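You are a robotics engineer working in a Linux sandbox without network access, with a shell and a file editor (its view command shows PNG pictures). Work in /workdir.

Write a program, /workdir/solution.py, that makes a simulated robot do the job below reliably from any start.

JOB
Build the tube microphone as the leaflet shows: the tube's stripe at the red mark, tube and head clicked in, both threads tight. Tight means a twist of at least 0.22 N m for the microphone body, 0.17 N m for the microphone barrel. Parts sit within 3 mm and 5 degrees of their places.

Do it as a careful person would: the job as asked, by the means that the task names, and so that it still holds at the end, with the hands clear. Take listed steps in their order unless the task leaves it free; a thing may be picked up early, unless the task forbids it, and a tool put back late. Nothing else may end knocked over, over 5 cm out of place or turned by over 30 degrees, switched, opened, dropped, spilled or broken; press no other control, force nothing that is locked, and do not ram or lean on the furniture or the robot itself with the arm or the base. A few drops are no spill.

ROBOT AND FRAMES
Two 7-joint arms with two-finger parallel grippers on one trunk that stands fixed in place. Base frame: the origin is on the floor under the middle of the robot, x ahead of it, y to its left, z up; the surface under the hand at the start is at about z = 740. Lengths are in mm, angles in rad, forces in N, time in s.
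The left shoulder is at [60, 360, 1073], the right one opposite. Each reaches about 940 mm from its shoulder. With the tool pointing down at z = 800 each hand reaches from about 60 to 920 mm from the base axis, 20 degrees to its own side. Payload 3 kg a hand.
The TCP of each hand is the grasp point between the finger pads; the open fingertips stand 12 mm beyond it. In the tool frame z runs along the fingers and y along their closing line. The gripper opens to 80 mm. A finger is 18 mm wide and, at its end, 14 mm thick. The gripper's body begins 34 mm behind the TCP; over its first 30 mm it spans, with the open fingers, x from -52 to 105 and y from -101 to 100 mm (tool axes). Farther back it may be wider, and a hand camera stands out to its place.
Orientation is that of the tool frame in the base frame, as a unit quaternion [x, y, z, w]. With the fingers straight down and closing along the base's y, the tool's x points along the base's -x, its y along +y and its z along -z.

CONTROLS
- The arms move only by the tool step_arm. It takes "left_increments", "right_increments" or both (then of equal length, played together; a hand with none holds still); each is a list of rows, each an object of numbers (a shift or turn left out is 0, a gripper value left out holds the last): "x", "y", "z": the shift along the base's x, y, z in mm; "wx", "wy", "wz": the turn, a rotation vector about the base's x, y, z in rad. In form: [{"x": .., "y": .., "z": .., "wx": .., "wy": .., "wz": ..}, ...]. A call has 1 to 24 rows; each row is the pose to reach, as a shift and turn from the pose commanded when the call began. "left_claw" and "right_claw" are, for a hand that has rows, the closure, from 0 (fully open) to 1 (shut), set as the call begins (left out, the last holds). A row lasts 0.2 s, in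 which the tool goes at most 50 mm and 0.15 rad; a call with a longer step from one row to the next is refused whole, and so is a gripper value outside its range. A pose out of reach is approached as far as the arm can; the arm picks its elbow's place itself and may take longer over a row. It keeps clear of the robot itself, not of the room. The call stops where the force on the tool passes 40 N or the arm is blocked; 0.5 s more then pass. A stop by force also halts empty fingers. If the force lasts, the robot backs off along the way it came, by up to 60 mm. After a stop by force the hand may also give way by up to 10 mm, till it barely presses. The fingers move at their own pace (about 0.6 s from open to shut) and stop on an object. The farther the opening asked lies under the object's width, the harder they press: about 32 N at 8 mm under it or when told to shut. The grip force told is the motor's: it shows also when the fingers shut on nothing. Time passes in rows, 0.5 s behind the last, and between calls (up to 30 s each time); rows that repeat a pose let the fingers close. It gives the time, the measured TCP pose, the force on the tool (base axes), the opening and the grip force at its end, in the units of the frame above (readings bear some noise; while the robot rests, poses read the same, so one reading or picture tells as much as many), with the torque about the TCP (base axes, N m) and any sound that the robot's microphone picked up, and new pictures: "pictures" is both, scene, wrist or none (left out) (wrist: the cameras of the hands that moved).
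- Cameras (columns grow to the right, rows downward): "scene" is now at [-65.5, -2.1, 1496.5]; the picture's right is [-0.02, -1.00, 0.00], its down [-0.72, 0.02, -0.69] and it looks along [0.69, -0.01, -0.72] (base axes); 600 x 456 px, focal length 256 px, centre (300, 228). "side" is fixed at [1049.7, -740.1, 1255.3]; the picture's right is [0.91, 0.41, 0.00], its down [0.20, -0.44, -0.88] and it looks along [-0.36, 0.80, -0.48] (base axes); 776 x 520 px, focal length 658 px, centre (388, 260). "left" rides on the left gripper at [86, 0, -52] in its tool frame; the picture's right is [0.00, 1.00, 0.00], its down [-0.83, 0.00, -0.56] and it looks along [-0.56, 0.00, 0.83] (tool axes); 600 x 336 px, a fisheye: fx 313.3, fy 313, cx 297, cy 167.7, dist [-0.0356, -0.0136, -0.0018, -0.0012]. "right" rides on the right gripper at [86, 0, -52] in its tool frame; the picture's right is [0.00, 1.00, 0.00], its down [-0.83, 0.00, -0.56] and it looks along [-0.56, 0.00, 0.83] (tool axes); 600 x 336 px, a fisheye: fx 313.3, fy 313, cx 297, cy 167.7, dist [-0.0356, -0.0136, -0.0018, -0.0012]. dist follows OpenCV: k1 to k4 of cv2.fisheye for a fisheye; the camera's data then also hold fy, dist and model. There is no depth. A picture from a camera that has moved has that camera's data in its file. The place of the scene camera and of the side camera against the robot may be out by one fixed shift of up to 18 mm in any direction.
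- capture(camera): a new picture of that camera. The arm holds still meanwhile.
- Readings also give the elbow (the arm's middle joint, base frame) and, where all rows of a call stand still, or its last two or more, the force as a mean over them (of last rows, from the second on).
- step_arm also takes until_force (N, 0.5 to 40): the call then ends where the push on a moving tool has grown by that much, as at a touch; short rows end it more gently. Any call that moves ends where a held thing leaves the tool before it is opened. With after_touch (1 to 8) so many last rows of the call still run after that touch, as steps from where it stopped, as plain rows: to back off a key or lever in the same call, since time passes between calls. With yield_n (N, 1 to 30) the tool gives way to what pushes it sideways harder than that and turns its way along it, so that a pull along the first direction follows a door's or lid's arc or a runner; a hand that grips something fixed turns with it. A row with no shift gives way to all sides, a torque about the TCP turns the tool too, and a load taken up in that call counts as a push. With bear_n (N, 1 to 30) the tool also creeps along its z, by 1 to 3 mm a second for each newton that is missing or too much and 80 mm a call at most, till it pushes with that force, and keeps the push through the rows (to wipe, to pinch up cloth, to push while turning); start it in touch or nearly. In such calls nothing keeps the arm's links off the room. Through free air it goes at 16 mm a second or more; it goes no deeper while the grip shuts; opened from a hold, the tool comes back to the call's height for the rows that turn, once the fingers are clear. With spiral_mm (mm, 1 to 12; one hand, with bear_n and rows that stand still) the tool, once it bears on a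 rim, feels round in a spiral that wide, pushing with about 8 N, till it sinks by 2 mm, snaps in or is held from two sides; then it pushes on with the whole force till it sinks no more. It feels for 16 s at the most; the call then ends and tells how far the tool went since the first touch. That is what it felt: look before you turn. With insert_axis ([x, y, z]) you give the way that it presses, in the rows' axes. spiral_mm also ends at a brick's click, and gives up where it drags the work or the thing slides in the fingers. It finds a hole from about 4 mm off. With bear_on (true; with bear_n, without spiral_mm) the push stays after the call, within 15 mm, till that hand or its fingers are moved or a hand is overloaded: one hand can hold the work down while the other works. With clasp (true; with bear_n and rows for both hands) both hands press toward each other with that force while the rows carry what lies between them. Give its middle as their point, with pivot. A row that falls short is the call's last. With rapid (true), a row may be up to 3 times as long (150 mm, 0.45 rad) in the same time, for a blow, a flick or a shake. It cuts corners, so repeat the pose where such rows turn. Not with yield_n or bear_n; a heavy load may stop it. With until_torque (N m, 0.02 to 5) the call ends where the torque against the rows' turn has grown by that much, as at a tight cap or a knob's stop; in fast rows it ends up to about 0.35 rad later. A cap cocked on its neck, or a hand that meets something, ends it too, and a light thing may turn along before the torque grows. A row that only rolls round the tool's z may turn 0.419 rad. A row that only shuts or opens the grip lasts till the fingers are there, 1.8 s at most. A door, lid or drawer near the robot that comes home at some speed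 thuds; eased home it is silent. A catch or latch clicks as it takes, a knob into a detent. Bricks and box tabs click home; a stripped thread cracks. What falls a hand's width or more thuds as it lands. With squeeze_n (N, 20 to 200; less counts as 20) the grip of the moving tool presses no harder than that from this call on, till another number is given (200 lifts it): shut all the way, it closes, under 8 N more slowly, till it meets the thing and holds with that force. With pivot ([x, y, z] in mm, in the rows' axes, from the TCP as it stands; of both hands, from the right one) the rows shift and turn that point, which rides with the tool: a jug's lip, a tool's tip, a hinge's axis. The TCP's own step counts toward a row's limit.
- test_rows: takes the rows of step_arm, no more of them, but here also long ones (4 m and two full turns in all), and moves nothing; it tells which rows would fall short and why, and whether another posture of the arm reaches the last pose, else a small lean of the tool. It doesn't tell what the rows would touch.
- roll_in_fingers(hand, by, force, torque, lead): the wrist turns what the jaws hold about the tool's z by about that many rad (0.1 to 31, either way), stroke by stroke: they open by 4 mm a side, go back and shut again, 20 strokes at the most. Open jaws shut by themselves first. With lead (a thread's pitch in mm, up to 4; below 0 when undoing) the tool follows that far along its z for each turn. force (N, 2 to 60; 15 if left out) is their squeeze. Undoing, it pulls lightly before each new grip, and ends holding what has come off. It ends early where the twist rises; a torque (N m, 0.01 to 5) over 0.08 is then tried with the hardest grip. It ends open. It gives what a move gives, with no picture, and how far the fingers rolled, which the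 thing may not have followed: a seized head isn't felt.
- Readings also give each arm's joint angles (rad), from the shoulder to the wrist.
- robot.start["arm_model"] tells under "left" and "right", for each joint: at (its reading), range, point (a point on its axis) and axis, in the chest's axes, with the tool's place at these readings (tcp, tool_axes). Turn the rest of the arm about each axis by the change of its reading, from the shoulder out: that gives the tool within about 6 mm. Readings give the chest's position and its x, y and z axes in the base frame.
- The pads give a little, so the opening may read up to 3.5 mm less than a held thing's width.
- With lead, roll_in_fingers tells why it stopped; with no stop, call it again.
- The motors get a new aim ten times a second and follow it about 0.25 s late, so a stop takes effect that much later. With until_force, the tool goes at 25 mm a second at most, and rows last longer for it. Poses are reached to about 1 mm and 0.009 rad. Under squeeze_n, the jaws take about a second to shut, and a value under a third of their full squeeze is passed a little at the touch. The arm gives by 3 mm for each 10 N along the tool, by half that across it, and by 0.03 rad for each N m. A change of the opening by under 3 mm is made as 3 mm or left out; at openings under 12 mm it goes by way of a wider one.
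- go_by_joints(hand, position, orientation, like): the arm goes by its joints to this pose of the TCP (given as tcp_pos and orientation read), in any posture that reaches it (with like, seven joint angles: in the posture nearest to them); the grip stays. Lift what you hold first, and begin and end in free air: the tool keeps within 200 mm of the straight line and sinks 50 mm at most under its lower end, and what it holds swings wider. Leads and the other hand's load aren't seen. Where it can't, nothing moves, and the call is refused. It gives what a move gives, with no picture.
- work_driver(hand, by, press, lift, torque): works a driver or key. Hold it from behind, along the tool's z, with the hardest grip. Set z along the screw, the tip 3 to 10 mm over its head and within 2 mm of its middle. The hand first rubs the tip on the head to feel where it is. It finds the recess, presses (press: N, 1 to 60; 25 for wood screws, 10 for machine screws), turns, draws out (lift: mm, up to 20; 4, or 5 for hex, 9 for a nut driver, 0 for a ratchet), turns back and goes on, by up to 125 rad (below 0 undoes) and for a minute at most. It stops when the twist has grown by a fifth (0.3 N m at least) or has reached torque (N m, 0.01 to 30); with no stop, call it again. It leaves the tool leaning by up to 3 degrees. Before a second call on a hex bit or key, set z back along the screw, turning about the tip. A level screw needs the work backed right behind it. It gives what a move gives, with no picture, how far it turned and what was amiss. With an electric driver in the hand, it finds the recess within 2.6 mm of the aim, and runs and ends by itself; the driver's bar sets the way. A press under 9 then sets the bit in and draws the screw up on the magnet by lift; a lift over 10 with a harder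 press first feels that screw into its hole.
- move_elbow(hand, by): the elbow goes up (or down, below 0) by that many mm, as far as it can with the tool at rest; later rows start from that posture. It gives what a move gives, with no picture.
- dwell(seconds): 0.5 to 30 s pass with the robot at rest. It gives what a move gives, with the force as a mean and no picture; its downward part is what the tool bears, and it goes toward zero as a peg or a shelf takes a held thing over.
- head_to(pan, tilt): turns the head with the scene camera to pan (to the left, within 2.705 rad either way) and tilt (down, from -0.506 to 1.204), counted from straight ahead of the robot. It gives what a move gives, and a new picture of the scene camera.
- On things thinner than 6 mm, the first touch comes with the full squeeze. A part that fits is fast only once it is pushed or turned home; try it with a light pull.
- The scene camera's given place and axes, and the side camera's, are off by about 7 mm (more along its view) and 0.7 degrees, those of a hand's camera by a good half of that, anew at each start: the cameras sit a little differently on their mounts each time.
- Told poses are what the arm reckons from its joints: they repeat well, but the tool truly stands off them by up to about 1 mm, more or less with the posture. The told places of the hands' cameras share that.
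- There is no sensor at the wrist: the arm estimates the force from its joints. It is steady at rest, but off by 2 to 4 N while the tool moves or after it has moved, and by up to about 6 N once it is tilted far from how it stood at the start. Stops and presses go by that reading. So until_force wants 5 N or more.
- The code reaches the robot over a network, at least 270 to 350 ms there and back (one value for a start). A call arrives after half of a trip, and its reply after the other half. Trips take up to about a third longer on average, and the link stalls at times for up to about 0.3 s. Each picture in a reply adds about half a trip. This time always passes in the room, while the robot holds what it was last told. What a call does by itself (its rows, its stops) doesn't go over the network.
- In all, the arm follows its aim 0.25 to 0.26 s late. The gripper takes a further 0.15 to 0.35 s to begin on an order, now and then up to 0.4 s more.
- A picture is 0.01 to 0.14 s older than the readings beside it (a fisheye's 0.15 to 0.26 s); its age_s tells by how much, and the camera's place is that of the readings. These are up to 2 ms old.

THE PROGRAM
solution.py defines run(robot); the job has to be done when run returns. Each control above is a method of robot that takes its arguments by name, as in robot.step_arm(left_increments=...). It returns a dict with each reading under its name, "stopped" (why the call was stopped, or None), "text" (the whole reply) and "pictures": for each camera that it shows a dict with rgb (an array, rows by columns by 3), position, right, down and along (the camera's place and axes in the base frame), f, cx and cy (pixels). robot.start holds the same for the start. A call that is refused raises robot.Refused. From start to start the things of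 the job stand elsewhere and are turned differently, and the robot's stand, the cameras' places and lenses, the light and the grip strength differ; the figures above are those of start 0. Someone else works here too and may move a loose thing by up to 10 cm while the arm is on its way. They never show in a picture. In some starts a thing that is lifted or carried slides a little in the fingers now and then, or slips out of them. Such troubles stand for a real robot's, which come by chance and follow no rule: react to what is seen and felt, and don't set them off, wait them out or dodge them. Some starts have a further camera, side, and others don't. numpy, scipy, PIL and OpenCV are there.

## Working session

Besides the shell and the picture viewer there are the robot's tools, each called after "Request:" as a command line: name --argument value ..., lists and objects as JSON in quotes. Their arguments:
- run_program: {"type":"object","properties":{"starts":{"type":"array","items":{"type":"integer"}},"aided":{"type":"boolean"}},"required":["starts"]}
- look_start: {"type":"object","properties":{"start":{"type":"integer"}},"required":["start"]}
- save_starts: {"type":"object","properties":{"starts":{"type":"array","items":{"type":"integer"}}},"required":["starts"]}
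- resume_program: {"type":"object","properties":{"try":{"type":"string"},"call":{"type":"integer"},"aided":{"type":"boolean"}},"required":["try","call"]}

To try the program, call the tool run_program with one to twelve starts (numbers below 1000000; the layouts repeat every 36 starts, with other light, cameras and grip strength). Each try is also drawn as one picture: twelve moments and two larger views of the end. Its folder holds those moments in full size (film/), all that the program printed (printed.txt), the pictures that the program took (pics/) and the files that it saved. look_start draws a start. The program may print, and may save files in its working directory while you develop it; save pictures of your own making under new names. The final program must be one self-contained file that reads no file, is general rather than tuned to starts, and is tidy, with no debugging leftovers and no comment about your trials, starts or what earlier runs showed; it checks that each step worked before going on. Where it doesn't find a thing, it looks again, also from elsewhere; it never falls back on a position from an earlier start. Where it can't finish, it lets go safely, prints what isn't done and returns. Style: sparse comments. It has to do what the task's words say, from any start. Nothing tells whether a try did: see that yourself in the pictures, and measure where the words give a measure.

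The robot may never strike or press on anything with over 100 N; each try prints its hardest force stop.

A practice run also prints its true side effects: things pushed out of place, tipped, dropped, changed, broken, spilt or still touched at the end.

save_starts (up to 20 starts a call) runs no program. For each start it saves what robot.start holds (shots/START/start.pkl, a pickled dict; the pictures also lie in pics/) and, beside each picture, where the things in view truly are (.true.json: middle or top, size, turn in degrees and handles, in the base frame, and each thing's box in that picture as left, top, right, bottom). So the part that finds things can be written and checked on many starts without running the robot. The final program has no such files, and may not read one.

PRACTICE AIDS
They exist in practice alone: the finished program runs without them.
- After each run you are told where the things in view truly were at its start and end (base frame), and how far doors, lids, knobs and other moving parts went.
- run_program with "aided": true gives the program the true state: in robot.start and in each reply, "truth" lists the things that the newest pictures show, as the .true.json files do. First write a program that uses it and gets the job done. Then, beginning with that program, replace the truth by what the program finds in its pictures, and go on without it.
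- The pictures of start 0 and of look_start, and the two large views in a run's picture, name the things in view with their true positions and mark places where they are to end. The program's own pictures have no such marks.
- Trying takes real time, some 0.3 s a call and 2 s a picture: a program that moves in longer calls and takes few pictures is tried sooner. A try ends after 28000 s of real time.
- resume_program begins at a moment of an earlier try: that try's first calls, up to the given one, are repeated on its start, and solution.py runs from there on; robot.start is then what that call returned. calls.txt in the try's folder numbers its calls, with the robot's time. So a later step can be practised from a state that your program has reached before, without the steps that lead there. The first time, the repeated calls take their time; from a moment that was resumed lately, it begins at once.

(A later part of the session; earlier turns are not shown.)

```bash
cd /workdir/dev; ls; wc -l [a-y]_*.py; cat g_rig.py
```

```text
ED.py
T1.py
Tcol.py
Tcolour.py
Tcp.py
Tdbg.py
Tf4.py
Tfind.py
Tflip.py
Tload.py
Tmoved.py
Tpics.py
Tput.py
Tq.py
Tr.py
Tring.py
Tring2.py
Tsh.py
Tslide.py
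Tslide2.py
Tstand.py
Tstripe.py
Tstripe2.py
Tstripe3.py
Tstripe4.py
Tstripe5.py
Tstripe6.py
Tstuck.py
Tsurvey.py
Tsw2.py
Tsw3.py
Tswing.py
Ttmp.py
Ttop.py
Ttube.py
Tway.py
Tway2.py
Tyaw.py
Tyaw2.py
a_head.py
all.sh
b_solids.py
base0.py
build.sh
c_fit.py
d_parts.py
dv.py
e_find.py
ev.py
f_arm.py
g_rig.py
h_scout.py
headings.pkl
i_hands.py
j_site.py
k_build.py
kin0.py
lg.sh
main.py
main_a.py
main_b.py
main_close.py
main_full.py
main_r.py
main_survey.py
main_x.py
mock.py
mont.py
mounts.pkl
off.py
old
old2
old3
old4
old5
resume.sh
solution_debug046.py
solution_final047.py
sv.py
top.py
truth.py
z_debug.py
   98 a_head.py
  162 b_solids.py
  175 c_fit.py
   69 d_parts.py
  170 e_find.py
  117 f_arm.py
  235 g_rig.py
  152 h_scout.py
  332 i_hands.py
  151 j_site.py
  347 k_build.py
 2008 total

# ---------------------------------------------------------------- planning and moving

TRUNK = Box((-300, 150), (-460, 460), (0, 1150))
SELF = (ARM_BALLS[:, 0] == 4) & (ARM_BALLS[:, 3] < -50)
LET_SLIP = "left the tool"  # a move also ends with these words when the part has only stirred in the fingers


class Rig:
    """The robot with what it knows of the table."""

    def __init__(self, robot):
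        self.robot, self.reading = robot, dict(robot.start)
        self.arms = {hand: Arm(hand, robot.start) for hand in HANDS}
        self.mounts = {hand: np.eye(4) for hand in HANDS}
        self.bias = {hand: np.zeros(3) for hand in HANDS}
        self.at = {hand: self.told(hand) for hand in HANDS}
        self.casts = dict.fromkeys(HANDS)
        self.things, self.built, self.fences = {}, ["foot"], []
        self.held = {}  # hand: (part, its pose in the tool frame)
        self.widths, self.snapped = {}, False
        self.caution = 1.0  # share of the usual berth that the arms keep
        self.random, self.whim = np.random.default_rng(0), 0.0  # whim makes a second try differ from the first

    def call(self, control, **arguments):
        try:
            reply = getattr(self.robot, control)(**arguments)
        except self.robot.Refused as refusal:
            raise Refusal(f"{control} was refused: {refusal}") from None
        self.reading.update(reply)
        sounds = re.findall("snap|pop", " ".join(re.findall("heard:.*", reply["text"])))
        self.snapped = sounds[-1] == "snap" if sounds else self.snapped
        return reply

    def told(self, hand):
        axes = Rotation.from_quat(self.reading[f"{hand}_orientation"]).as_matrix()
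        return pose(self.reading[f"{hand}_tcp_pos"] + self.bias[hand], axes)

    def joints(self, hand):
        return np.array(self.reading[f"{hand}_joint angles"])

    def opening(self, hand):
        return self.reading[f"{hand}_grip_width"]

    def look(self, hand):
        view = View(self.call("capture", camera=hand)["pictures"][hand], self.mounts[hand])
        self.at[hand] = view.tool = view.told @ inv(CAMERA)
        self.bias[hand] = view.tool[:3, 3] - self.reading[f"{hand}_tcp_pos"]
        view.hand, view.opening, view.cast = hand, self.opening(hand), self.casts[hand]
        view.blockers = [(view.tool, hand_solid(view.opening))]
        return view

    def clearance(self, hand, Q, opening, load=None, floor=TABLE, skip=(), partner=None):
        """Least distance of the arm, the hand and its load from everything else, for each posture."""
        in_hand = hand_balls(opening)
        n, palm, fingers = np.cumsum([len(ARM_BALLS), len(PALM_BALLS), 2 * len(FINGER)])
        if load:
            name, grip = load
            in_hand = np.vstack([in_hand, np.c_[put(grip, BULK[name][:, :3]), BULK[name][:, 3]]])
        centres, radii = self.arms[hand].balls(Q, in_hand)
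        radii[n:palm] += 2
        room = centres[..., 2] - radii - floor
        room[:, palm:] += 1
        room[:, fingers:] += 10
        radii[:n] *= 0.85 + 0.15 * self.caution

        other, things = OTHER[hand], dict(self.things)
        if other in self.held and other not in skip:
            things[self.held[other][0]] = self.at[other] @ self.held[other][1]
        for name, T in things.items():
            if name not in skip:
                near = np.linalg.norm(centres - T[:3, 3], axis=-1) - radii < EXTENT[name] + 30
                found = SHAPES[name].distance(put(inv(T), centres[near])) - self.caution * SLACK.get(name, 0)
                room[near] = np.minimum(room[near], found - np.broadcast_to(radii, near.shape)[near])
        for box in self.fences:
            room = np.minimum(room, box.distance(centres) - radii)

        if other not in skip:
            others, sizes = self.arms[other].balls(self.joints(other) if partner is None else partner, OUTER_BALLS)
            for centre, size in zip(others[0], sizes):
                if (abs(centre - centres[:, :n]).max(-1) < 330).any():
                    room = np.minimum(room, np.linalg.norm(centres - centre, axis=-1) - radii - size)
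        room[:, 9:] = np.minimum(room[:, 9:], TRUNK.distance(centres[:, 9:]) - radii[9:])
        for k in np.flatnonzero(SELF):
            own = np.linalg.norm(centres[:, n:] - centres[:, k, None], axis=-1) - radii[n:] - radii[k]
            room[:, n:] = np.minimum(room[:, n:], own)
        return room.min(1)

    def plan(self, hand, paths, opening, load=None, from_here=False, **options):
        """Rates straight-line paths of the tool, and gives the best posture to begin each in."""
        arm, paths = self.arms[hand], np.array(paths)
        first, index = arm.postures(paths[:, 0])
        if from_here:
            first, index = np.tile(self.joints(hand), (len(paths), 1)), np.arange(len(paths))
        Q, ease, room = first, np.full(len(first), 0.4), np.full(len(first), 20.0)
        for k in range(paths.shape[1]):
            if len(Q):
                Q, reached = arm.solve(paths[index, k], Q, 8)
                ease = np.minimum(ease, arm.ease(Q))
                keep = reached & (ease > 0.03 + 0.03 * self.caution)
                if keep.any():
                    room[keep] = np.minimum(room[keep], self.clearance(hand, Q[keep], opening, load, **options))
                keep &= room > 0
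                first, index, Q, ease, room = (a[keep] for a in (first, index, Q, ease, room))
        merit = (np.sqrt(ease / 0.4) + np.sqrt(room / 20) - 0.1 * abs(first[:, 4])
                 - 0.03 * abs(first - self.joints(hand)).max(1) + self.random.uniform(0, self.whim, len(first)))
        scores, postures = np.full(len(paths), -np.inf), np.zeros((len(paths), 7))
        order = np.argsort(merit)
        scores[index[order]], postures[index[order]] = merit[order], first[order]
        return scores, postures

    def lifts(self, hand, q, room):
        """Postures higher and higher over q, that keep off things and off the end of the arm's reach."""
        arm, chain = self.arms[hand], [q]
        ways = np.vstack([(0, 0, 50), circle(20, 45, 15)[0], circle(45, 35, 35)[0]])
        while len(chain) < 12 and arm.tool(chain[-1])[2, 3] < 1130:
            q = chain[-1]
            straight, _ = arm.solve(np.array([moved(arm.tool(q), way) for way in ways]), [q] * len(ways), 10)
            higher = self.best_lift(arm, q, straight, room)
            if higher is None:  # near a singular posture, a straight lift swings the whole arm
                higher = self.best_lift(arm, q, self.random.normal(q, 0.07, (200, 7)), room)
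            if higher is None:
                break
            chain.append(higher)
        return chain

    @staticmethod
    def best_lift(arm, q, Q, room):
        rise = arm.frames(Q)[:, 7, 2, 3] - arm.tool(q)[2, 3]
        least = np.min([room(Q + share * (q - Q)) for share in (0, 0.25, 0.5, 0.75)], axis=0)
        good = (rise > 15) & (arm.ease(Q) > 0.03) & (least > min(room(q)[0] - 2, 3))
        return Q[good][np.argmax(np.minimum(room(Q[good]), 22) + 0.2 * rise[good])] if good.any() else None

    def route(self, hand, goal):
        """Postures that lead to the goal clear of everything, as low as may be."""
        arm = self.arms[hand]
        room = lambda Q: self.clearance(hand, Q, self.opening(hand), self.held.get(hand), TABLE + 30)
        free = lambda a, b: room(line(a, b, 0.03)).min() > min(room([a, b]).min() - 2, 15)
        ups, downs = (self.lifts(hand, end, room) for end in (self.joints(hand), goal))
        pairs = sorted(np.ndindex(len(ups), len(downs)), key=lambda pair: sum(pair) + max(pair))
        stops = next((ups[:i + 1] + downs[j::-1] for i, j in pairs
                      if room([ups[i], downs[j]]).min() > 8 and free(ups[i], downs[j])), None)
        for _ in range(200 if stops is None else 0):
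            via = np.clip((ups[-1] + downs[-1]) / 2 + self.random.normal(0, 0.5, 7), arm.low + 0.1, arm.high - 0.1)
            if room(via)[0] > 20 and free(ups[-1], via) and free(via, downs[-1]):
                stops = [*ups, via, *downs[::-1]]
                break
        if stops is None:
            raise Trouble(f"there is no clear way for the {hand} arm")
        for k in range(len(stops) - 2, 0, -1):
            if between(*np.diff([arm.tool(q)[:3, 3] for q in stops[k - 1:k + 2]], axis=0) + 1e-6) < 0.1 and free(*stops[k - 1:k + 2:2]):
                del stops[k]
        return stops[1:]

    def slack(self, hand):
        return self.reading[f"{hand}_finger_force"] < 0.5

    def check_grip(self):
        for hand in self.held:
            if self.slack(hand) or self.opening(hand) < self.widths[hand] - 4:
                raise Trouble(f"the {self.held.pop(hand)[0]} has slipped out of the fingers")

    def hop(self, hand, q, splits=2):
        T = self.arms[hand].tool(q)
        try:
            stopped = self.call("go_by_joints", hand=hand, position=T[:3, 3].tolist(), like=q.tolist(),
                                orientation=Rotation.from_matrix(T[:3, :3]).as_quat().tolist())["stopped"]
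        except Refusal:
            if not splits:
                return self.glide(hand, T)
            self.hop(hand, (self.joints(hand) + q) / 2, splits - 1)
            return self.hop(hand, q, splits - 1)
        self.at[hand] = self.told(hand)
        self.check_grip()
        if splits and LET_SLIP in str(stopped):
            self.hop(hand, q, splits - 1)
        elif stopped:
            raise Trouble(stopped)

    def swing(self, hand, goal):
        """Moves the joints evenly to a posture."""
        hops = int(np.ceil((abs(goal - self.joints(hand)) / ([0.9] * 6 + [2.5]) - 0.01).max()))
        for q in np.linspace(self.joints(hand), goal, hops + 1)[1:]:
            self.hop(hand, q)

    def travel(self, hand, goal):
        for stop in self.route(hand, goal):
            self.swing(hand, stop)

    def go(self, hand, paths, costs=0.0, **options):
        """Travels to the beginning of the best of these paths, and tells which it is."""
        scores, postures = self.plan(hand, paths, self.opening(hand), self.held.get(hand), **options)
        best = np.argmax(scores - costs)
        if scores[best] == -np.inf:
            raise Trouble(f"the {hand} arm can't get there")
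        self.travel(hand, postures[best])
        return best

    def step(self, hand, goal, speed=120, rest=0, **options):
        """One straight move of the tool. Tells why it was stopped, if it was."""
        for _ in range(3):
            here = self.at[hand]
            way = np.r_[goal[:3, 3] - here[:3, 3], rotvec(goal[:3, :3] @ here[:3, :3].T)]
            count = max(np.linalg.norm(way[:3]) / (0.2 * speed), np.linalg.norm(way[3:]) / 0.12, 1)
            count = min(int(np.ceil(count)), 24 - rest)
            rows = [dict(zip(("x", "y", "z", "wx", "wy", "wz"), (way * min(1, (k + 1) / count)).tolist()))
                    for k in range(count + rest)]
            stopped = self.call("step_arm", **{f"{hand}_increments": rows}, **options)["stopped"]
            self.at[hand] = self.told(hand) if stopped or "bear_n" in options else goal
            self.check_grip()
            if LET_SLIP not in str(stopped):
                break
        return stopped

    def glide(self, hand, goal, speed=120):
        """Moves the tool in a straight line through free air."""
        for _ in range(3):
            stopped = self.step(hand, goal, speed)
            if stopped:
                raise Trouble(stopped)
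            if gap(self.told(hand), goal) < 3:
                return
            self.at[hand] = self.told(hand)
        raise Trouble(f"the {hand} arm fell short")

    def jaws(self, hand, opening, squeeze=200):
        if abs(self.opening(hand) - opening) > 1:
            claw = {f"{hand}_claw": float(np.clip(1 - opening / 80, 0, 1))}
            self.step(hand, self.at[hand], rest=2, squeeze_n=squeeze, **claw)

    def park(self, hand):
        side = self.arms[hand].side
        spot = shift(400, 520 * side, 1130)
        if gap(self.at[hand], spot) > 20:
            self.go(hand, [[spot @ spin(Z, side * yaw) @ DOWN] for yaw in (0.4, -1.2, -2.4)])
```

```bash
cd /workdir/dev; cat i_hands.py
```

```text
# ---------------------------------------------------------------- taking and passing parts

# Height of the grasp point on a part, and the width there: from its top end, and from its side.
END_GRIP = {"washer": (13, 43), "body": (20, 52), "tube": (38, 27), "ring": (13, 39), "barrel": (76, 52),
            "head": (1, 50), "shield": (212, 10)}
SIDE_GRIP = {"tube": (8, 33), "barrel": (26, 52), "head": (-32, 23), "shield": (104, 12.6)}
SPARE_GRIPS = {"tube": ((8, 33), (28, 27), (40, 27)), "barrel": ((20, 52), (50, 52), (72, 52)),
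               "body": ((8, 52), (20, 52), (42, 40))}
THREADS = ("body", "barrel")
PLAY = 16
END_FOR_END = shift(z=88) @ spin(X, np.pi)  # lays the barrel's mouth on its shoulder
ROLLS = np.array([spin(Z, yaw) for yaw in YAWS])
Grasp = namedtuple("Grasp", "pose width cost")
Choice = namedtuple("Choice", "hand grasp opening posture")


def end_grasps(name, leans=(0,)):
    height, width = END_GRIP[name]
    return [Grasp(grasp(height + min(8 * abs(lean), 3) * (height < 15), yaw, lean), width, 1.5 * abs(lean))
            for yaw in (YAWS[6::12] if name == "shield" else YAWS) for lean in {*leans, *np.negative(leans)}]


def side_grasps(name, leans=(0, -0.15, 0.15, 0.3, 0.5)):
    height, width = SIDE_GRIP[name]
    yaws, backs = (YAWS[::12], (6, 9)) if name == "shield" else (YAWS, (0, 5))
    return [Grasp(grasp(height, yaw, -np.pi / 2 - lean) @ shift(z=-back), width, abs(lean) + back / 10)
            for yaw in yaws for lean in leans for back in backs]


def any_grasps(name, T):
    """Grasps that will do to bring a part to a better place, or to turn it over."""
    leans, tilt = np.arange(-9, 10) / 8, between(T[:3, 2], Z)
    over = lambda height, yaws, rolls, width: [
        Grasp(inv(T) @ shift(*put(T, height * Z)) @ grasp(0, yaw, lean) @ spin(X, roll), width, abs(lean))
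        for yaw in yaws for lean in leans[1::2] for roll in rolls]
    if name == "head":
        return over(0, YAWS, (-0.25, 0, 0.25), 50)
    if name not in SPARE_GRIPS:
        return end_grasps(name, leans[1::2])
    grasps = [Grasp(grasp(height, yaw, flip * tilt + lean) @ shift(z=-3), width, abs(lean))
              for height, width in SPARE_GRIPS[name] for yaw in YAWS for lean in leans
              for flip in ((1,) if abs(T[2, 2]) > 0.9 else (-1, 1))]
    if name == "tube":
        grasps += over(22, bearing(T[:, 2]) + np.array([-0.5, 0.5]) * np.pi, (0,), 71)
    return grasps


def from_above(tool, steep):
    return tool[2, 2] < -steep and abs(tool[2, 1]) < 0.55


def laid_down(name, G, width):
    """The most usual way in which a part held at G can be put on the table, and its rank. None if there is none."""
    balls = hand_balls(min(width + PLAY, 80))
    for rank, rest in enumerate(RESTS[name]):
        rests = rest @ (ROLLS if name in ROUND else ROLLS[::12])
        tools = rests @ G
        free = (tools[:, 2, :3] @ balls[:, :3].T + tools[:, 2, 3:] - balls[:, 3]).min(1) > 0
        if free.any():
            return rests[free][tools[free, 2, 2].argmin()], rank
    return None, None


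def held_in(view, name, grip):
    return fit(SHAPES[name], view.holder @ grip, [view], (2, 2, 2, 1e-4, 0.05, 1e-4), view.holder)


def swing_in(views, name, grip):
    """The angle by which a part has plainly swung between the fingers, or 0."""
    share = lambda swing: np.mean([held_in(view, name, spin(Y, swing) @ grip)[1] for view in views])
    kept = share(0)
    if kept > 0.6:
        return 0
    return max([(0, kept + 0.12), *((swing, share(swing)) for swing in np.arange(-5, 6) / 5)], key=second)[0]


class Hands(Scout):
    makeshift = False  # whether the held part has to be set down and taken anew

    def choose(self, name, grasps, hands=HANDS, play=PLAY, steep=0.6):
        """The hand that can best take a part, with its best grasp, or None."""
        T, options = self.things[name], []
        for width in {g.width for g in grasps}:
            closed, opening = hand_balls(width + 4), min(width + play, 80)
            fit_for = [g for g in grasps if g.width == width and from_above(T @ g.pose, steep)
                       and (SHAPES[name].distance(put(g.pose, closed[:, :3])) > closed[:, 3]).all()]
            for hand in hands if fit_for else ():
                paths = [[*backed(T @ g.pose, 80, 40, 15, 0), moved(T @ g.pose, 25 * Z)] for g in fit_for]
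                scores, postures = self.plan(hand, paths, opening, skip=(OTHER[hand], name))
                options += [(score - g.cost - 2 * abs((T @ g.pose)[2, 1]), Choice(hand, g, opening, q))
                            for score, g, q in zip(scores, fit_for, postures) if score > -np.inf]
        return max(options, key=lambda option: option[0])[1] if options else None

    def best_grasp(self, name, users):
        """A grasp that gets the part by its top end into one of these hands, at once or by passing it."""
        givers = [OTHER[hand] for hand in users]
        if self.things[name][2, 2] < 0.9:
            return name in SIDE_GRIP and self.choose(name, side_grasps(name), givers)
        return (self.choose(name, end_grasps(name), users)
                or name not in THREADS and self.choose(name, end_grasps(name, (0.15, 0.3, 0.45)), users)
                or name == "shield" and self.choose(name, side_grasps(name, (-0.3, -0.4, -0.5)), givers, steep=0))

    def spare_grasp(self, name, below=np.inf):
        """A grasp from which the part can be set down elsewhere, on a rest ranked below this."""
        T, ranked, steep = self.things[name], {}, 0.35 + 0.25 * self.caution
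        if name == "shield" and T[2, 2] > 0.9:
            return self.choose(name, end_grasps(name, (0, 0.3)))
        for g in any_grasps(name, T) if name in ROUND else side_grasps(name):
            rest, rank = laid_down(name, g.pose, g.width) if from_above(T @ g.pose, steep) else (None, None)
            if rest is not None and rank < below:
                ranked.setdefault(rank, []).append(g._replace(cost=g.cost + 1 + (rest @ g.pose)[2, 2]))
        choices = (self.choose(name, ranked[rank], play=play, steep=steep) for rank in sorted(ranked) for play in (PLAY, 8))
        return next(filter(None, choices), None)

    def sight(self, hand, name):
        """Looks at a thing close up. Tells whether it is there."""
        view, T = self.look(hand), self.things[name]
        if name == "foot":
            self.sight_work(view)
            return True
        if T[2, 2] > 0.9 and (name == "shield" or T[2, 3] > TABLE + 10):
            return self.note(name, *fit(SHAPES[name], T, [view], STANDING, others=self.known(name, "rack")), 0.3)
        return self.spot(name, view)

    def close_in(self, hand, name, G, width, T):
        """Feels its way to the grasp G on a part at T, and shuts the fingers. Draws back if that fails."""
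        opening = self.opening(hand)
        self.glide(hand, T @ G @ shift(z=-25))
        self.step(hand, T @ G, 25, until_force=12)
        if gap(self.at[hand], T @ G) < 4:
            self.jaws(hand, max(width - (5.5 if name == "ring" else 12), 0))
        if not width - min(8, width / 2) < self.opening(hand) < width + 5.5 or self.slack(hand):
            self.makeshift = True
            self.jaws(hand, opening)
            self.glide(hand, T @ G @ shift(z=-80))
            raise Trouble(f"the fingers didn't get hold of the {name}")
        self.held[hand], self.widths[hand] = (name, inv(G)), self.opening(hand)

    def pick(self, name, choice):
        """Grips a part, unless a close look shows that the grasp won't do."""
        hand, G, planned = choice.hand, choice.grasp.pose, self.things[name]
        self.park(OTHER[hand])
        self.jaws(hand, choice.opening)
        self.travel(hand, choice.posture)
        for distance in (80, 40):
            if not self.sight(hand, name):
                raise Trouble(f"the {name} isn't where it was")
            T = rolled_like(self.things[name], planned) if name in ROUND else self.things[name]
            path = backed(T @ G, distance, 40, 15, 0)
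            if (gap(T, planned) > 15 or between(T[:3, 2], planned[:3, 2]) > 0.3
                    or self.plan(hand, [path], choice.opening, from_here=True, skip=(name,))[0][0] == -np.inf):
                return False
            self.glide(hand, path[0])
            self.glide(hand, path[1])
            planned = T
        self.close_in(hand, name, G, choice.grasp.width, T)
        del self.things[name]
        return True

    def check_load(self, hand):
        """A picture of the held part, which also tells how far that has slid in the fingers."""
        view, (name, grip) = self.look(hand), self.held[hand]
        T, share = fit(SHAPES[name], view.tool @ grip, [view], (3, 0.2, 3, 1e-4, 1e-4, 1e-4), view.tool)
        if share > 0.35 and name != "ring":  # the ring is squeezed out of its shape
            self.held[hand] = name, inv(view.tool) @ T
        return view

    def open_up(self, hand):
        name, grip = self.held.pop(hand)
        self.things[name] = self.at[hand] @ grip
        self.jaws(hand, min(self.widths[hand] + PLAY, 80))

    def let_go(self, hand, back=60):
        if hand in self.held:
            self.open_up(hand)
        self.glide(hand, self.at[hand] @ shift(z=-back))

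    def free_spots(self):
        """Places on the mat, the roomiest and nearest to the middle first."""
        spots = lattice(range(440, 821, 30), range(-330, 331, 30), (TABLE + 20,), 0)[:, :3]
        room = np.minimum(self.room(spots), self.room(spots + 80 * Z))
        merit = np.minimum(room, 130) - 0.15 * np.linalg.norm(spots[:, :2] - (600, 0), axis=1)
        return [shift(*spots[k, :2], TABLE) for k in np.argsort(-merit) if room[k] > 55]

    def put_down(self, hand, users=None):
        """Sets the held part down, where it can be taken well for these hands."""
        self.check_load(hand)
        name, grip = self.held[hand]
        rest, rank = laid_down(name, inv(grip) @ shift(z=-2), self.widths[hand])
        for spot in self.free_spots()[:40] if rest is not None else ():
            places = spot @ ROLLS @ rest
            paths = [[moved(T, 65 * Z), *backed(T, 0, 60)] for T in places @ inv(grip)]
            scores, postures = self.plan(hand, paths, self.widths[hand] + PLAY, (name, grip), floor=TABLE - 2, skip=(OTHER[hand],))
            for k in np.argsort(-scores)[:min(4, (scores > -np.inf).sum())]:
                self.things[name] = places[k]
                handy = not users or self.best_grasp(name, users) or rank and self.spare_grasp(name, rank)
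                del self.things[name]
                if handy:
                    self.park(OTHER[hand])
                    self.travel(hand, postures[k])
                    for force in (6, 18):  # a part that hangs askew touches early, and is pressed flat
                        if gap(self.at[hand], paths[k][1]) > 6:
                            self.step(hand, moved(paths[k][1], -3 * Z), 18, until_force=force)
                    self.let_go(hand)
                    self.things[name] = places[k]
                    return
        raise Trouble(f"there is no room to set the {name} down")

    def meet(self, holder, own, theirs, opening):
        """Slants the held part between the hands, and brings the other one before the grasp `theirs`."""
        other = OTHER[holder]
        name, grip = self.held[holder]
        grip = rolled_like(grip, inv(own))
        self.held[holder] = name, grip
        side = self.arms[holder if own[2, 2] < -0.7 else other].side
        sites = np.array([shift(x, y, z) @ spin(Z, yaw + side * np.pi / 2) @ spin(Y, np.pi / 4) @ shift(z=-END_GRIP[name][0])
                          for x in range(450, 751, 60) for y in range(-200, 201, 100) for z in (860, 900, 950, 1000)
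                          for yaw in (-0.5, 0, 0.5)])
        sweep = circle(110, END_GRIP[name][0] + 55, 20)[0]
        sites = sites[[self.room(put(T, sweep)).min() > 40 for T in sites]]
        holding, first = self.plan(holder, [backed(T @ inv(grip), 0, 50, 100) for T in sites], 60, (name, grip), skip=(other,))
        coming, _ = self.plan(other, [backed(T @ theirs, 80, 40, 0) for T in sites], opening, skip=(holder,))
        merit = holding + coming - sites[:, 2, 3] / 150
        for k in np.argsort(-merit)[:min(12, (merit > -np.inf).sum())]:
            if self.plan(other, [backed(sites[k] @ theirs, 80, 40, 0)], opening, partner=first[k], skip=(name,))[0][0] > -np.inf:
                self.park(other)
                self.travel(holder, first[k])
                self.jaws(other, opening)
                self.check_load(holder)
                self.go(other, [backed(self.at[holder] @ self.held[holder][1] @ theirs, 80, 40, 0)], skip=(name,))
                return
        raise Trouble(f"there is no room for both hands at the {name}")

    def watch(self, holder):
        """The other hand's picture of the held part."""
        view = self.look(OTHER[holder])
        view.holder = self.at[holder]
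        view.blockers.append((view.holder, hand_solid(self.opening(holder))))
        return view

    def face(self, holder):
        """Brings the other hand before the free end of the held part. Gives its grasp and width there."""
        name, grip = self.held[holder]
        end = grasp(END_GRIP[name][0], np.pi if name in ROUND else np.pi / 2), END_GRIP[name][1]
        side = side_grasps(name)[0][:2]
        own, theirs = (end, side) if grip[2, 2] < -0.7 else (side, end)
        self.meet(holder, own[0], theirs[0], theirs[1] + PLAY)
        return theirs

    def hand_over(self, giver):
        """Passes a part that is held from its side to the other hand's grip on its top end, or the other way."""
        taker, name = OTHER[giver], self.held[giver][0]
        G, width = self.face(giver)
        for _ in range(2):
            view, grip = self.watch(giver), self.held[giver][1]
            T, share = held_in(view, name, grip)
            if name == "barrel" and held_in(view, name, grip @ END_FOR_END)[1] > share + 0.12:
                self.held[giver], self.makeshift = (name, grip @ END_FOR_END), True
                raise Trouble("the barrel is the wrong way round")
            self.glide(taker, T @ G @ shift(z=-50))
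        self.close_in(taker, name, G, width, T)
        del self.held[giver]
        self.jaws(giver, 80)
        self.glide(giver, self.at[giver] @ shift(z=-80))

    def pushes(self, name, way):
        """Paths on which the shut fingers come down just behind a part, and push it this way."""
        T, balls = self.things[name], hand_balls(0)
        for x, y, yaw, lean, roll in self.random.uniform(-1, 1, (200, 5)) * (8, 8, np.pi, 0.4, 0.3):
            tool = shift(*put(T, BULK[name][:, :3]).mean(0)[:2] + (x, y), TABLE + 18) @ grasp(0, yaw, lean) @ spin(X, roll)
            while (SHAPES[name].distance(put(inv(T) @ tool, balls[:, :3])) - balls[:, 3]).min() < 5:
                tool = moved(tool, -4 * way)
            yield [*backed(tool, 80, 0), moved(tool, 30 * way), *backed(moved(tool, 60 * way), 0, 80)]

    def push_clear(self, name):
        """Pushes a part that no grasp fits to where one does, or else towards more room."""
        T, paths, gains = self.things[name], [], []
        for way in ROLLS[:, :3, 0] if name in ROUND else ():
            rooms = [self.room(put(T, BULK[name][:, :3]) + length * way, name).min() for length in range(0, 61, 10)]
            if min(rooms) > min(rooms[0] - 1, 8):
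                self.things[name] = moved(T, 45 * way)
                handy = bool(self.spare_grasp(name))
                self.things[name] = T
                if handy or min(rooms[-1], 60) > rooms[0] + 5:
                    paths += self.pushes(name, way)
                    gains += [3 * handy + min(rooms[-1], 90) / 30 - 3 * path[0][2, 2] for path in paths[len(gains):]]
        rates = {hand: (self.plan(hand, paths, 0, skip=(OTHER[hand], name))[0] + gains).max() for hand in HANDS if paths}
        hand, rate = max(rates.items(), key=second, default=(None, -np.inf))
        if rate == -np.inf:
            raise Trouble(f"no hand can take the {name}")
        self.park(OTHER[hand])
        self.jaws(hand, 0)
        _, begin, _, end, _ = paths[self.go(hand, paths, -np.array(gains), skip=(name,))]
        self.glide(hand, begin @ shift(z=-30))
        if not self.step(hand, begin, 25, until_force=8):
            self.step(hand, end, 20, until_force=10)
        self.things[name] = moved(self.things[name], 0.7 * (self.at[hand] - begin)[:3, 3] * (1, 1, 0))
        self.let_go(hand, 80)
        self.jaws(hand, 80)
        self.spot(name, self.look(hand))

    def take(self, name, users):
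        """Gets a part by its top end into one of these hands, and tells which."""
        for _ in range(14):
            hand = next(iter(self.held), None)
            if hand and self.makeshift:
                self.empty(users)
            elif hand and self.held[hand][1][2, 2] > -0.7:
                self.hand_over(hand)
            elif hand:
                return hand
            elif name not in self.things:
                raise Trouble(f"the {name} isn't to be seen")
            else:
                best = self.best_grasp(name, users)
                choice, self.makeshift = best or self.spare_grasp(name), not best
                if not choice and self.caution > 0:
                    self.caution -= 0.5
                elif not choice:
                    self.push_clear(name)
                elif self.pick(name, choice):
                    self.glide(choice.hand, moved(self.at[choice.hand], 25 * Z), 60)
        raise Trouble(f"no hand can take the {name}")

    def empty(self, users=None):
        """Sets down what is held."""
        for hand, (name, grip) in list(self.held.items()):
            if laid_down(name, inv(grip) @ shift(z=-2), self.widths[hand])[0] is None and name in SIDE_GRIP:
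                self.hand_over(hand)
            self.put_down(next(iter(self.held)), users)
```

```bash
cd /workdir/dev; cat k_build.py
```

```text
# ---------------------------------------------------------------- building

# How far above its seat a part may stand once it has entered, before it is pushed or screwed home.
ENTERED = {"washer": 4, "body": 8.5, "tube": 6.5, "ring": 9, "barrel": 9, "head": 8, "shield": 4}
CLICKS = ("tube", "head")
# Where the fingertips can press on a part: its top, and their opening.
TOPS = {"washer": (14, 20), "tube": (58, 0), "ring": (12, 31), "head": (24.6, 0), "shield": (220, 0)}
RING_DROP = 30  # pinched, the ring is oval and would jam on the glass; let go this high, it slides down by itself
TWIST = {"body": 0.35, "barrel": 0.27}
DEGREES = np.radians(np.arange(360))
AROUND = np.c_[np.cos(DEGREES), np.sin(DEGREES), 0 * DEGREES]


def peak(profile):
    """Angle and height of the highest narrow peak in a profile round a circle."""
    best = sum(np.roll(profile, k) for k in range(-3, 4)).argmax()
    near = np.arange(-12, 13)
    values = np.roll(profile, -best)[near]
    weights = np.maximum(values - values.max() / 2, 1e-9)
    return np.radians(best + weights @ near / weights.sum()), values.max()


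def wall(view, T, radius, low, high):
    """Pixels round a cylinder's wall, by degree and height, and how squarely each degree faces the camera."""
    points = put(T, radius * AROUND[:, None] + np.linspace(low, high, 11)[:, None] * Z)
    return view.project(points), (unit(view.eye - points[:, 5]) * (AROUND @ T[:3, :3].T)).sum(1)


def ring_at(view, T):
    view.cast = light_at(view, T[:3, 3])
    pixels, facing = wall(view, T, 19.5, 2, 10)
    return sample(likeness(view, "red"), pixels[facing > facing.max() - 0.3]).mean() > 0.38


def base_profile(view, T):
    """Paleness round the tube's base, masked where it is turned away, and the degree that faces the camera."""
    pixels, facing = wall(view, T, 16.4, 3, 13)
    pale = np.percentile(sample(view.logs, pixels)[..., 1:].mean(-1), 25, axis=1)
    return np.ma.array(pale - np.median(pale[facing > 0.4]), mask=facing <= 0.4), facing.argmax()


def stripe_in(profiles, fronts):
    """The stripe is a narrow pale band that turns with the tube, while glints stay put. Its two edges place it."""
    profiles = np.ma.array(profiles)
    smooth = np.mean([np.roll(profiles.data, k, 1) for k in range(-2, 3)], axis=0)
    bands = np.ma.array(smooth - (np.roll(smooth, 12, 1) + np.roll(smooth, -12, 1)) / 2, mask=profiles.mask)
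    glints = np.ma.median(np.ma.array([np.roll(band, -front) for band, front in zip(bands, fronts)]), 0)
    turning = (bands - np.ma.array([np.roll(glints, front) for front in fronts])).mean(0).filled(0)
    near, pale = abs(wrap(DEGREES - DEGREES[turning.argmax()])) < 0.15, np.ma.exp(profiles)
    rise = (np.roll(pale, -1, 1) - np.roll(pale, 1, 1)).filled(0).sum(0)
    return peak((np.roll(rise, 6) - np.roll(rise, -6)) * near)[0], turning.max()


class Builder(Planner):
    def set_on(self, hand):
        """Lines the held part up over its seat, and lowers it till it has entered."""
        name, grip = self.held[hand]
        entry = SEATS[name][2]
        yaws = {"tube": (0,), "shield": (0, np.pi)}.get(name, YAWS)
        goal = lambda yaw, lift: moved(self.seat(name) @ spin(Z, yaw) @ inv(self.held[hand][1]), lift * Z)
        self.park(OTHER[hand])
        paths = [[goal(yaw, lift) for lift in (entry + 30, entry, 0)] for yaw in yaws]
        scores, postures = self.plan(hand, paths, self.widths[hand] + PLAY, skip=(name,))
        if scores.max() == -np.inf:
            raise Trouble(f"the {hand} arm can't set the {name} on")
        best = np.argmax(scores - (name in THREADS) * 0.1 * abs(postures[:, 6] - self.arms[hand].middle))
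        yaw = yaws[best]
        self.travel(hand, postures[best])
        for lift in (entry + 12, entry + 5, entry + 5):
            view = self.check_load(hand)
            self.sight_work(view, [(view.tool @ self.held[hand][1], SHAPES[name])])
            self.glide(hand, goal(yaw, lift), 40)
        self.step(hand, goal(yaw, RING_DROP if name == "ring" else -2), 15, until_force=7)
        highest = RING_DROP + 4 if name == "ring" else ENTERED[name]
        if name != "ring":
            self.feel_in(hand, goal(yaw, -2), highest)
        if self.height(hand) > highest or name == "barrel" and not self.snapped:
            self.glide(hand, goal(yaw, entry + 20), 30)
            raise Trouble(f"the {name} doesn't go on")

    def feel_in(self, hand, goal, highest):
        """Goes on with a part that has touched early: straight down if it only grazed, else round its rim."""
        for _ in range(2):
            if self.height(hand) > highest:
                self.step(hand, goal, 8, until_force=10)
        if self.height(hand) > highest:
            self.step(hand, self.at[hand], rest=2, bear_n=10, spiral_mm=3, insert_axis=[0, 0, -1])

    def height(self, hand):
        """How far the held part is above its seat."""
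        name, grip = self.held[hand]
        return (self.told(hand) @ grip)[2, 3] - self.seat(name)[2, 3]

    def click_in(self, hand, name):
        for force, speed in ((24, 4), (31, 4), (37, 4), (40, 15)):
            if not self.snapped:
                self.step(hand, moved(self.at[hand], -(ENTERED[name] + 0.3 * force) * Z), speed, until_force=force)
        if not self.snapped:
            self.glide(hand, moved(self.at[hand], 35 * Z), 30)
            raise Trouble(f"the {name} doesn't click in")

    def tamp(self, name):
        """Presses a part that has entered home with the fingertips. Tells which hand did it."""
        top, opening = TOPS[name]
        goal = lambda yaw, lift: self.seat(name) @ grasp(top + 12 + lift, yaw)
        paths = [[goal(yaw, lift) for lift in (ENTERED[name] + 50, 3)] for yaw in YAWS]
        hand = max(self.empty_hands(), key=lambda hand: self.plan(hand, paths, opening, skip=(OTHER[hand], name))[0].max())
        self.park(OTHER[hand])
        self.jaws(hand, opening)
        yaw = YAWS[self.go(hand, paths, skip=(name,))]
        self.sight_work(self.look(hand))
        self.glide(hand, goal(yaw, ENTERED[name] + 8))
        self.step(hand, goal(yaw, -5), 15, until_force=10)
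        if name in CLICKS:
            self.click_in(hand, name)
        self.glide(hand, goal(yaw, 50))
        self.jaws(hand, 80)
        return hand

    def twist(self, hand):
        """Turns the tool on a little, and gives the torque about it."""
        self.step(hand, self.at[hand] @ spin(Z, 0.028), rest=1)
        return self.reading[f"{hand}_moment"][2]

    def tighten(self, hand, squeeze):
        """Tells whether a twist well over the one asked for was reached. Single readings are too noisy for that."""
        arm = self.arms[hand]
        back = min(arm.side * (self.joints(hand)[6] - arm.middle) + 1.2, 0)
        self.glide(hand, rolled_like(shift(*self.at[hand][:3, 3]) @ DOWN, self.at[hand]) @ spin(Z, back))
        idle, twists = np.mean([self.twist(hand) for _ in range(5)]), [0] * 6
        self.jaws(hand, 0, squeeze)
        tight = False
        while not tight and len(twists) < 30:
            twists.append(self.twist(hand) - idle)
            tight = min(twists[-2:]) > 0.5 or np.mean(twists[-3:]) > 0.43 or np.mean(twists[-6:]) > 0.36
        self.jaws(hand, self.widths[hand] + PLAY)
        return tight

    def screw_on(self, hand):
        name, grip = self.held.pop(hand)
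        self.things[name] = rolled_like(self.seat(name), self.at[hand] @ grip)
        for turns, squeeze in ((2.5, 25), (2.5, 25), (1, 32), (1, 200), (1, 25)):  # a harder grip shakes the reading
            stopped = self.call("roll_in_fingers", hand=hand, by=2 * np.pi * turns, force=15, torque=TWIST[name], lead=1.5)["stopped"]
            self.at[hand] = self.told(hand)
            if (stopped or turns == 1) and self.tighten(hand, squeeze):
                return
        self.let_go(hand)
        raise Trouble(f"the {name} doesn't get tight")

    def roll_range(self, hand):
        """The least and the greatest angle that the wrist has room to roll to."""
        arm, q = self.arms[hand], self.joints(hand)
        Q = line(np.r_[q[:6], arm.low[6] + 0.15], np.r_[q[:6], arm.high[6] - 0.15], 0.1)
        blocked = Q[self.clearance(hand, Q, self.opening(hand), self.held[hand]) < 0, 6]
        return max(blocked[blocked < q[6]] + 0.1, default=Q[0, 6]), min(blocked[blocked > q[6]] - 0.1, default=Q[-1, 6])

    def inspect(self, hand):
        """Turns the held part before the other hand's camera, to learn its tilt and where the tube's stripe is."""
        if gap(*self.at.values()) > 200:
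            self.face(hand)
        else:
            self.check_load(hand)
        (name, grip), now = self.held[hand], self.joints(hand)[6]
        near, far = sorted(self.roll_range(hand), key=lambda end: abs(end - now))
        views = []
        for roll in np.linspace(near, far, 9) if name == "tube" else [np.clip(far, now - np.pi / 2, now + np.pi / 2)]:
            self.swing(hand, np.r_[self.joints(hand)[:6], roll])
            views.append(self.watch(hand))
        swing = swing_in(views[::2], name, grip)
        poses = [held_in(view, name, spin(Y, swing) @ grip)[0] for view in views]
        tilts = [rotvec((inv(view.holder) @ T @ inv(grip))[:3, :3])[1] for view, T in zip(views, poses)]
        grip = spin(Y, np.average(tilts, weights=[(view.holder[:3, 1] @ view.tool[:3, 2]) ** 2 for view in views])) @ grip
        self.held[hand] = name, grip
        if swing:
            self.makeshift = True
            raise Trouble(f"the {name} has swung in the fingers")
        if name == "tube":
            angle, strength = stripe_in(*zip(*map(base_profile, views, poses)))
            if strength < 0.42:
                raise Trouble("the tube's stripe isn't to be seen")
            self.held[hand] = name, grip @ spin(Z, angle)

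    def find_mark(self, view):
        """Sets the built body's x through its red mark."""
        T, others = self.things["body"], self.known("body")
        T, _ = fit(SHAPES["body"], T, [view], (2, 2, 1, 1e-4, 1e-4, 1e-4), others=others)
        points = put(T, AROUND[:, None] * np.linspace(13, 18, 6)[:, None] + MARK_TOP * Z)
        redness = (sample(view.logs, view.project(points)) @ (1, -1, 0)).mean(1)
        angle, strength = peak(redness - np.median(redness))
        if strength < 0.2:
            raise Trouble("the body's red mark isn't to be seen")
        self.things["body"], _ = fit(SHAPES["body"], T @ spin(Z, angle), [view], (1, 1, 0.5, 1e-4, 1e-4, 0.03),
                                     others=others)

    def stands_at(self, name, view):
        """How far above its seat the picture shows a part that isn't held; infinite if it hasn't entered."""
        self.sight_work(view)
        seat = rolled_like(self.seat(name), self.things.get(name, UPRIGHT)) if name in ROUND else self.seat(name)
        T, share = max((fit(SHAPES[name], moved(seat, lift * Z), [view], (1, 1, 1.5, 0.01, 0.01, 1e-4), others=self.known(name))
                        for lift in range(0, int(ENTERED[name]) + 1, 4)), key=second)
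        height = T[2, 3] - seat[2, 3]
        there = height > -4 and (name != "ring" or ring_at(view, T))
        return height if there and self.note(name, T, share, 0.52 if name in THREADS else 0.38) else np.inf

    def fit_new(self, name):
        """Brings a part from the table to its seat. Tells which hand did it."""
        users = self.users(name) or self.users(name, 0, np.max)
        if not users:
            raise FootMoved("the foot is out of reach")
        hand = self.take(name, users)
        if name in SIDE_GRIP and name in ROUND:
            self.inspect(hand)
        self.set_on(hand)
        if name in THREADS:
            self.screw_on(hand)
        elif name in CLICKS:
            self.click_in(hand, name)
        elif name != "ring":
            self.step(hand, moved(self.at[hand], -8 * Z), 8, until_force=10)
        self.let_go(hand)
        return hand

    def fit_again(self, name):
        """Drives home a part that has entered its seat. Tells which hand did it."""
        if name not in THREADS:
            return self.tamp(name)
        choice = self.best_grasp(name, HANDS)
        if not choice or not self.pick(name, choice):
            raise Trouble(f"no hand can take hold of the {name} again")
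        self.screw_on(choice.hand)
        self.let_go(choice.hand)
        return choice.hand

    def add(self, name):
        """Takes one step of the leaflet, from wherever the part is by now."""
        if name == "barrel" and not self.snapped:  # the tube was heard to come out
            self.empty()
            self.tamp("tube")
        entered = name in self.things and gap(self.things[name], self.seat(name)) < ENTERED[name]
        view = self.look(self.fit_again(name) if entered else self.fit_new(name))
        if self.stands_at(name, view) > (ENTERED[name] if entered else 4.5):  # driven home twice, touch outweighs sight
            raise Trouble(f"the {name} doesn't sit in its place")
        if name == "body":
            self.find_mark(view)
        if name == "barrel":
            self.snapped = False  # from here on the sounds are the head's
        if name == "shield" and not self.snapped:
            self.tamp("head")
        self.built.append(name)

    def find_work(self, *others):
        last = self.things["foot"]
        on_foot = {part: inv(last) @ self.things[part] for part in self.built}
        self.find(["foot", *others])
        foot = self.things.setdefault("foot", last)
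        self.things.update({part: foot @ T for part, T in on_foot.items()})

    def on_seat(self, name):
        view = self.peer(put(self.seat(name), END_GRIP[name][0] * Z), 70)
        return self.stands_at(name, view) < np.inf

    def pluck_ring(self):
        """Feels for a ring that is cocked on the tube's top, and lifts it off. Tells whether it was there."""
        hand, (height, width) = self.users("ring", 0, np.max)[0], END_GRIP["ring"]
        places = lambda: moved(self.seat("ring"), (RING_DROP - 4) * Z) @ ROLLS
        self.things.pop("ring", None)
        self.park(OTHER[hand])
        self.jaws(hand, 60)
        best = self.go(hand, [backed(T @ grasp(height), 70, 0) for T in places()])
        self.sight_work(self.look(hand))
        try:
            self.close_in(hand, "ring", grasp(height), width, places()[best])
        except Trouble:
            return False
        self.makeshift = True
        self.glide(hand, moved(self.at[hand], 45 * Z), 20)
        return True

    def regroup(self, name, doubt_foot):
        """Finds out where things are after a step that failed."""
        last = [*self.at.values(), *([self.things[name]] if name in self.things else [])]
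        by_seat = name in SEATS and min(np.hypot(*(T - self.seat(name))[:2, 3]) for T in last) < 40
        for hand in self.empty_hands():
            path = backed(self.at[hand], 0, 50)
            if self.at[hand][2, 3] < TABLE + 150 and self.plan(hand, [path[1:]], self.opening(hand), from_here=True)[0][0] > -np.inf:
                self.glide(hand, path[1])
            if self.held:
                self.park(hand)
        if name == "foot":
            return self.find_work(*LOOSE)
        if doubt_foot:
            self.find_work()
            if name == "washer":
                self.place_foot()
        if self.held or by_seat and (self.on_seat(name) or name == "ring" and self.pluck_ring()):
            return
        self.find(["rack", "shield"] if name == "shield" else [part for part in LOOSE if part not in self.built])
        if "tube" not in self.built:
            self.study_tube()
        if name not in self.things and not by_seat and not self.on_seat(name) and name == "ring":
            self.pluck_ring()

    def persist(self, name, action, attempts):
        """Repeats a step till it has worked. Tells whether it has."""
        trouble = None
        for attempt in range(attempts):
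            self.caution, self.whim = 1.0, 0.3 if trouble else 0.0
            self.makeshift |= attempt % 3 == 2
            try:
                if trouble:
                    self.regroup(name, isinstance(trouble, FootMoved) or attempt == 3)
                action()
                return True
            except SETBACKS as caught:
                trouble = caught
                print(f"Trouble with the {name}: {trouble}.")
        return False

    def build(self):
        self.survey()
        self.persist("foot", self.place_foot, 4)
        for name in SEATS:
            if not self.persist(name, lambda: self.add(name), 8):
                raise Trouble(f"the {name} couldn't be put in place")

    def unload(self):
        """Lowers a part that is still held till it touches, right where it is."""
        for hand in list(self.held):
            self.step(hand, moved(self.at[hand], (TABLE - self.at[hand][2, 3]) * Z), 25, until_force=8)
            self.let_go(hand)

    def withdraw(self):
        for hand in HANDS:
            self.park(hand)


def run(robot):
    job = Builder(robot)
    for action in (job.build, job.empty, job.unload, job.withdraw):
        try:
            action()
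        except SETBACKS as trouble:
            print(f"Stopped: {trouble}.")
    missing = [name for name in SEATS if name not in job.built]
    print(f"Not fitted: {', '.join(missing)}." if missing else "The microphone is built.")
```

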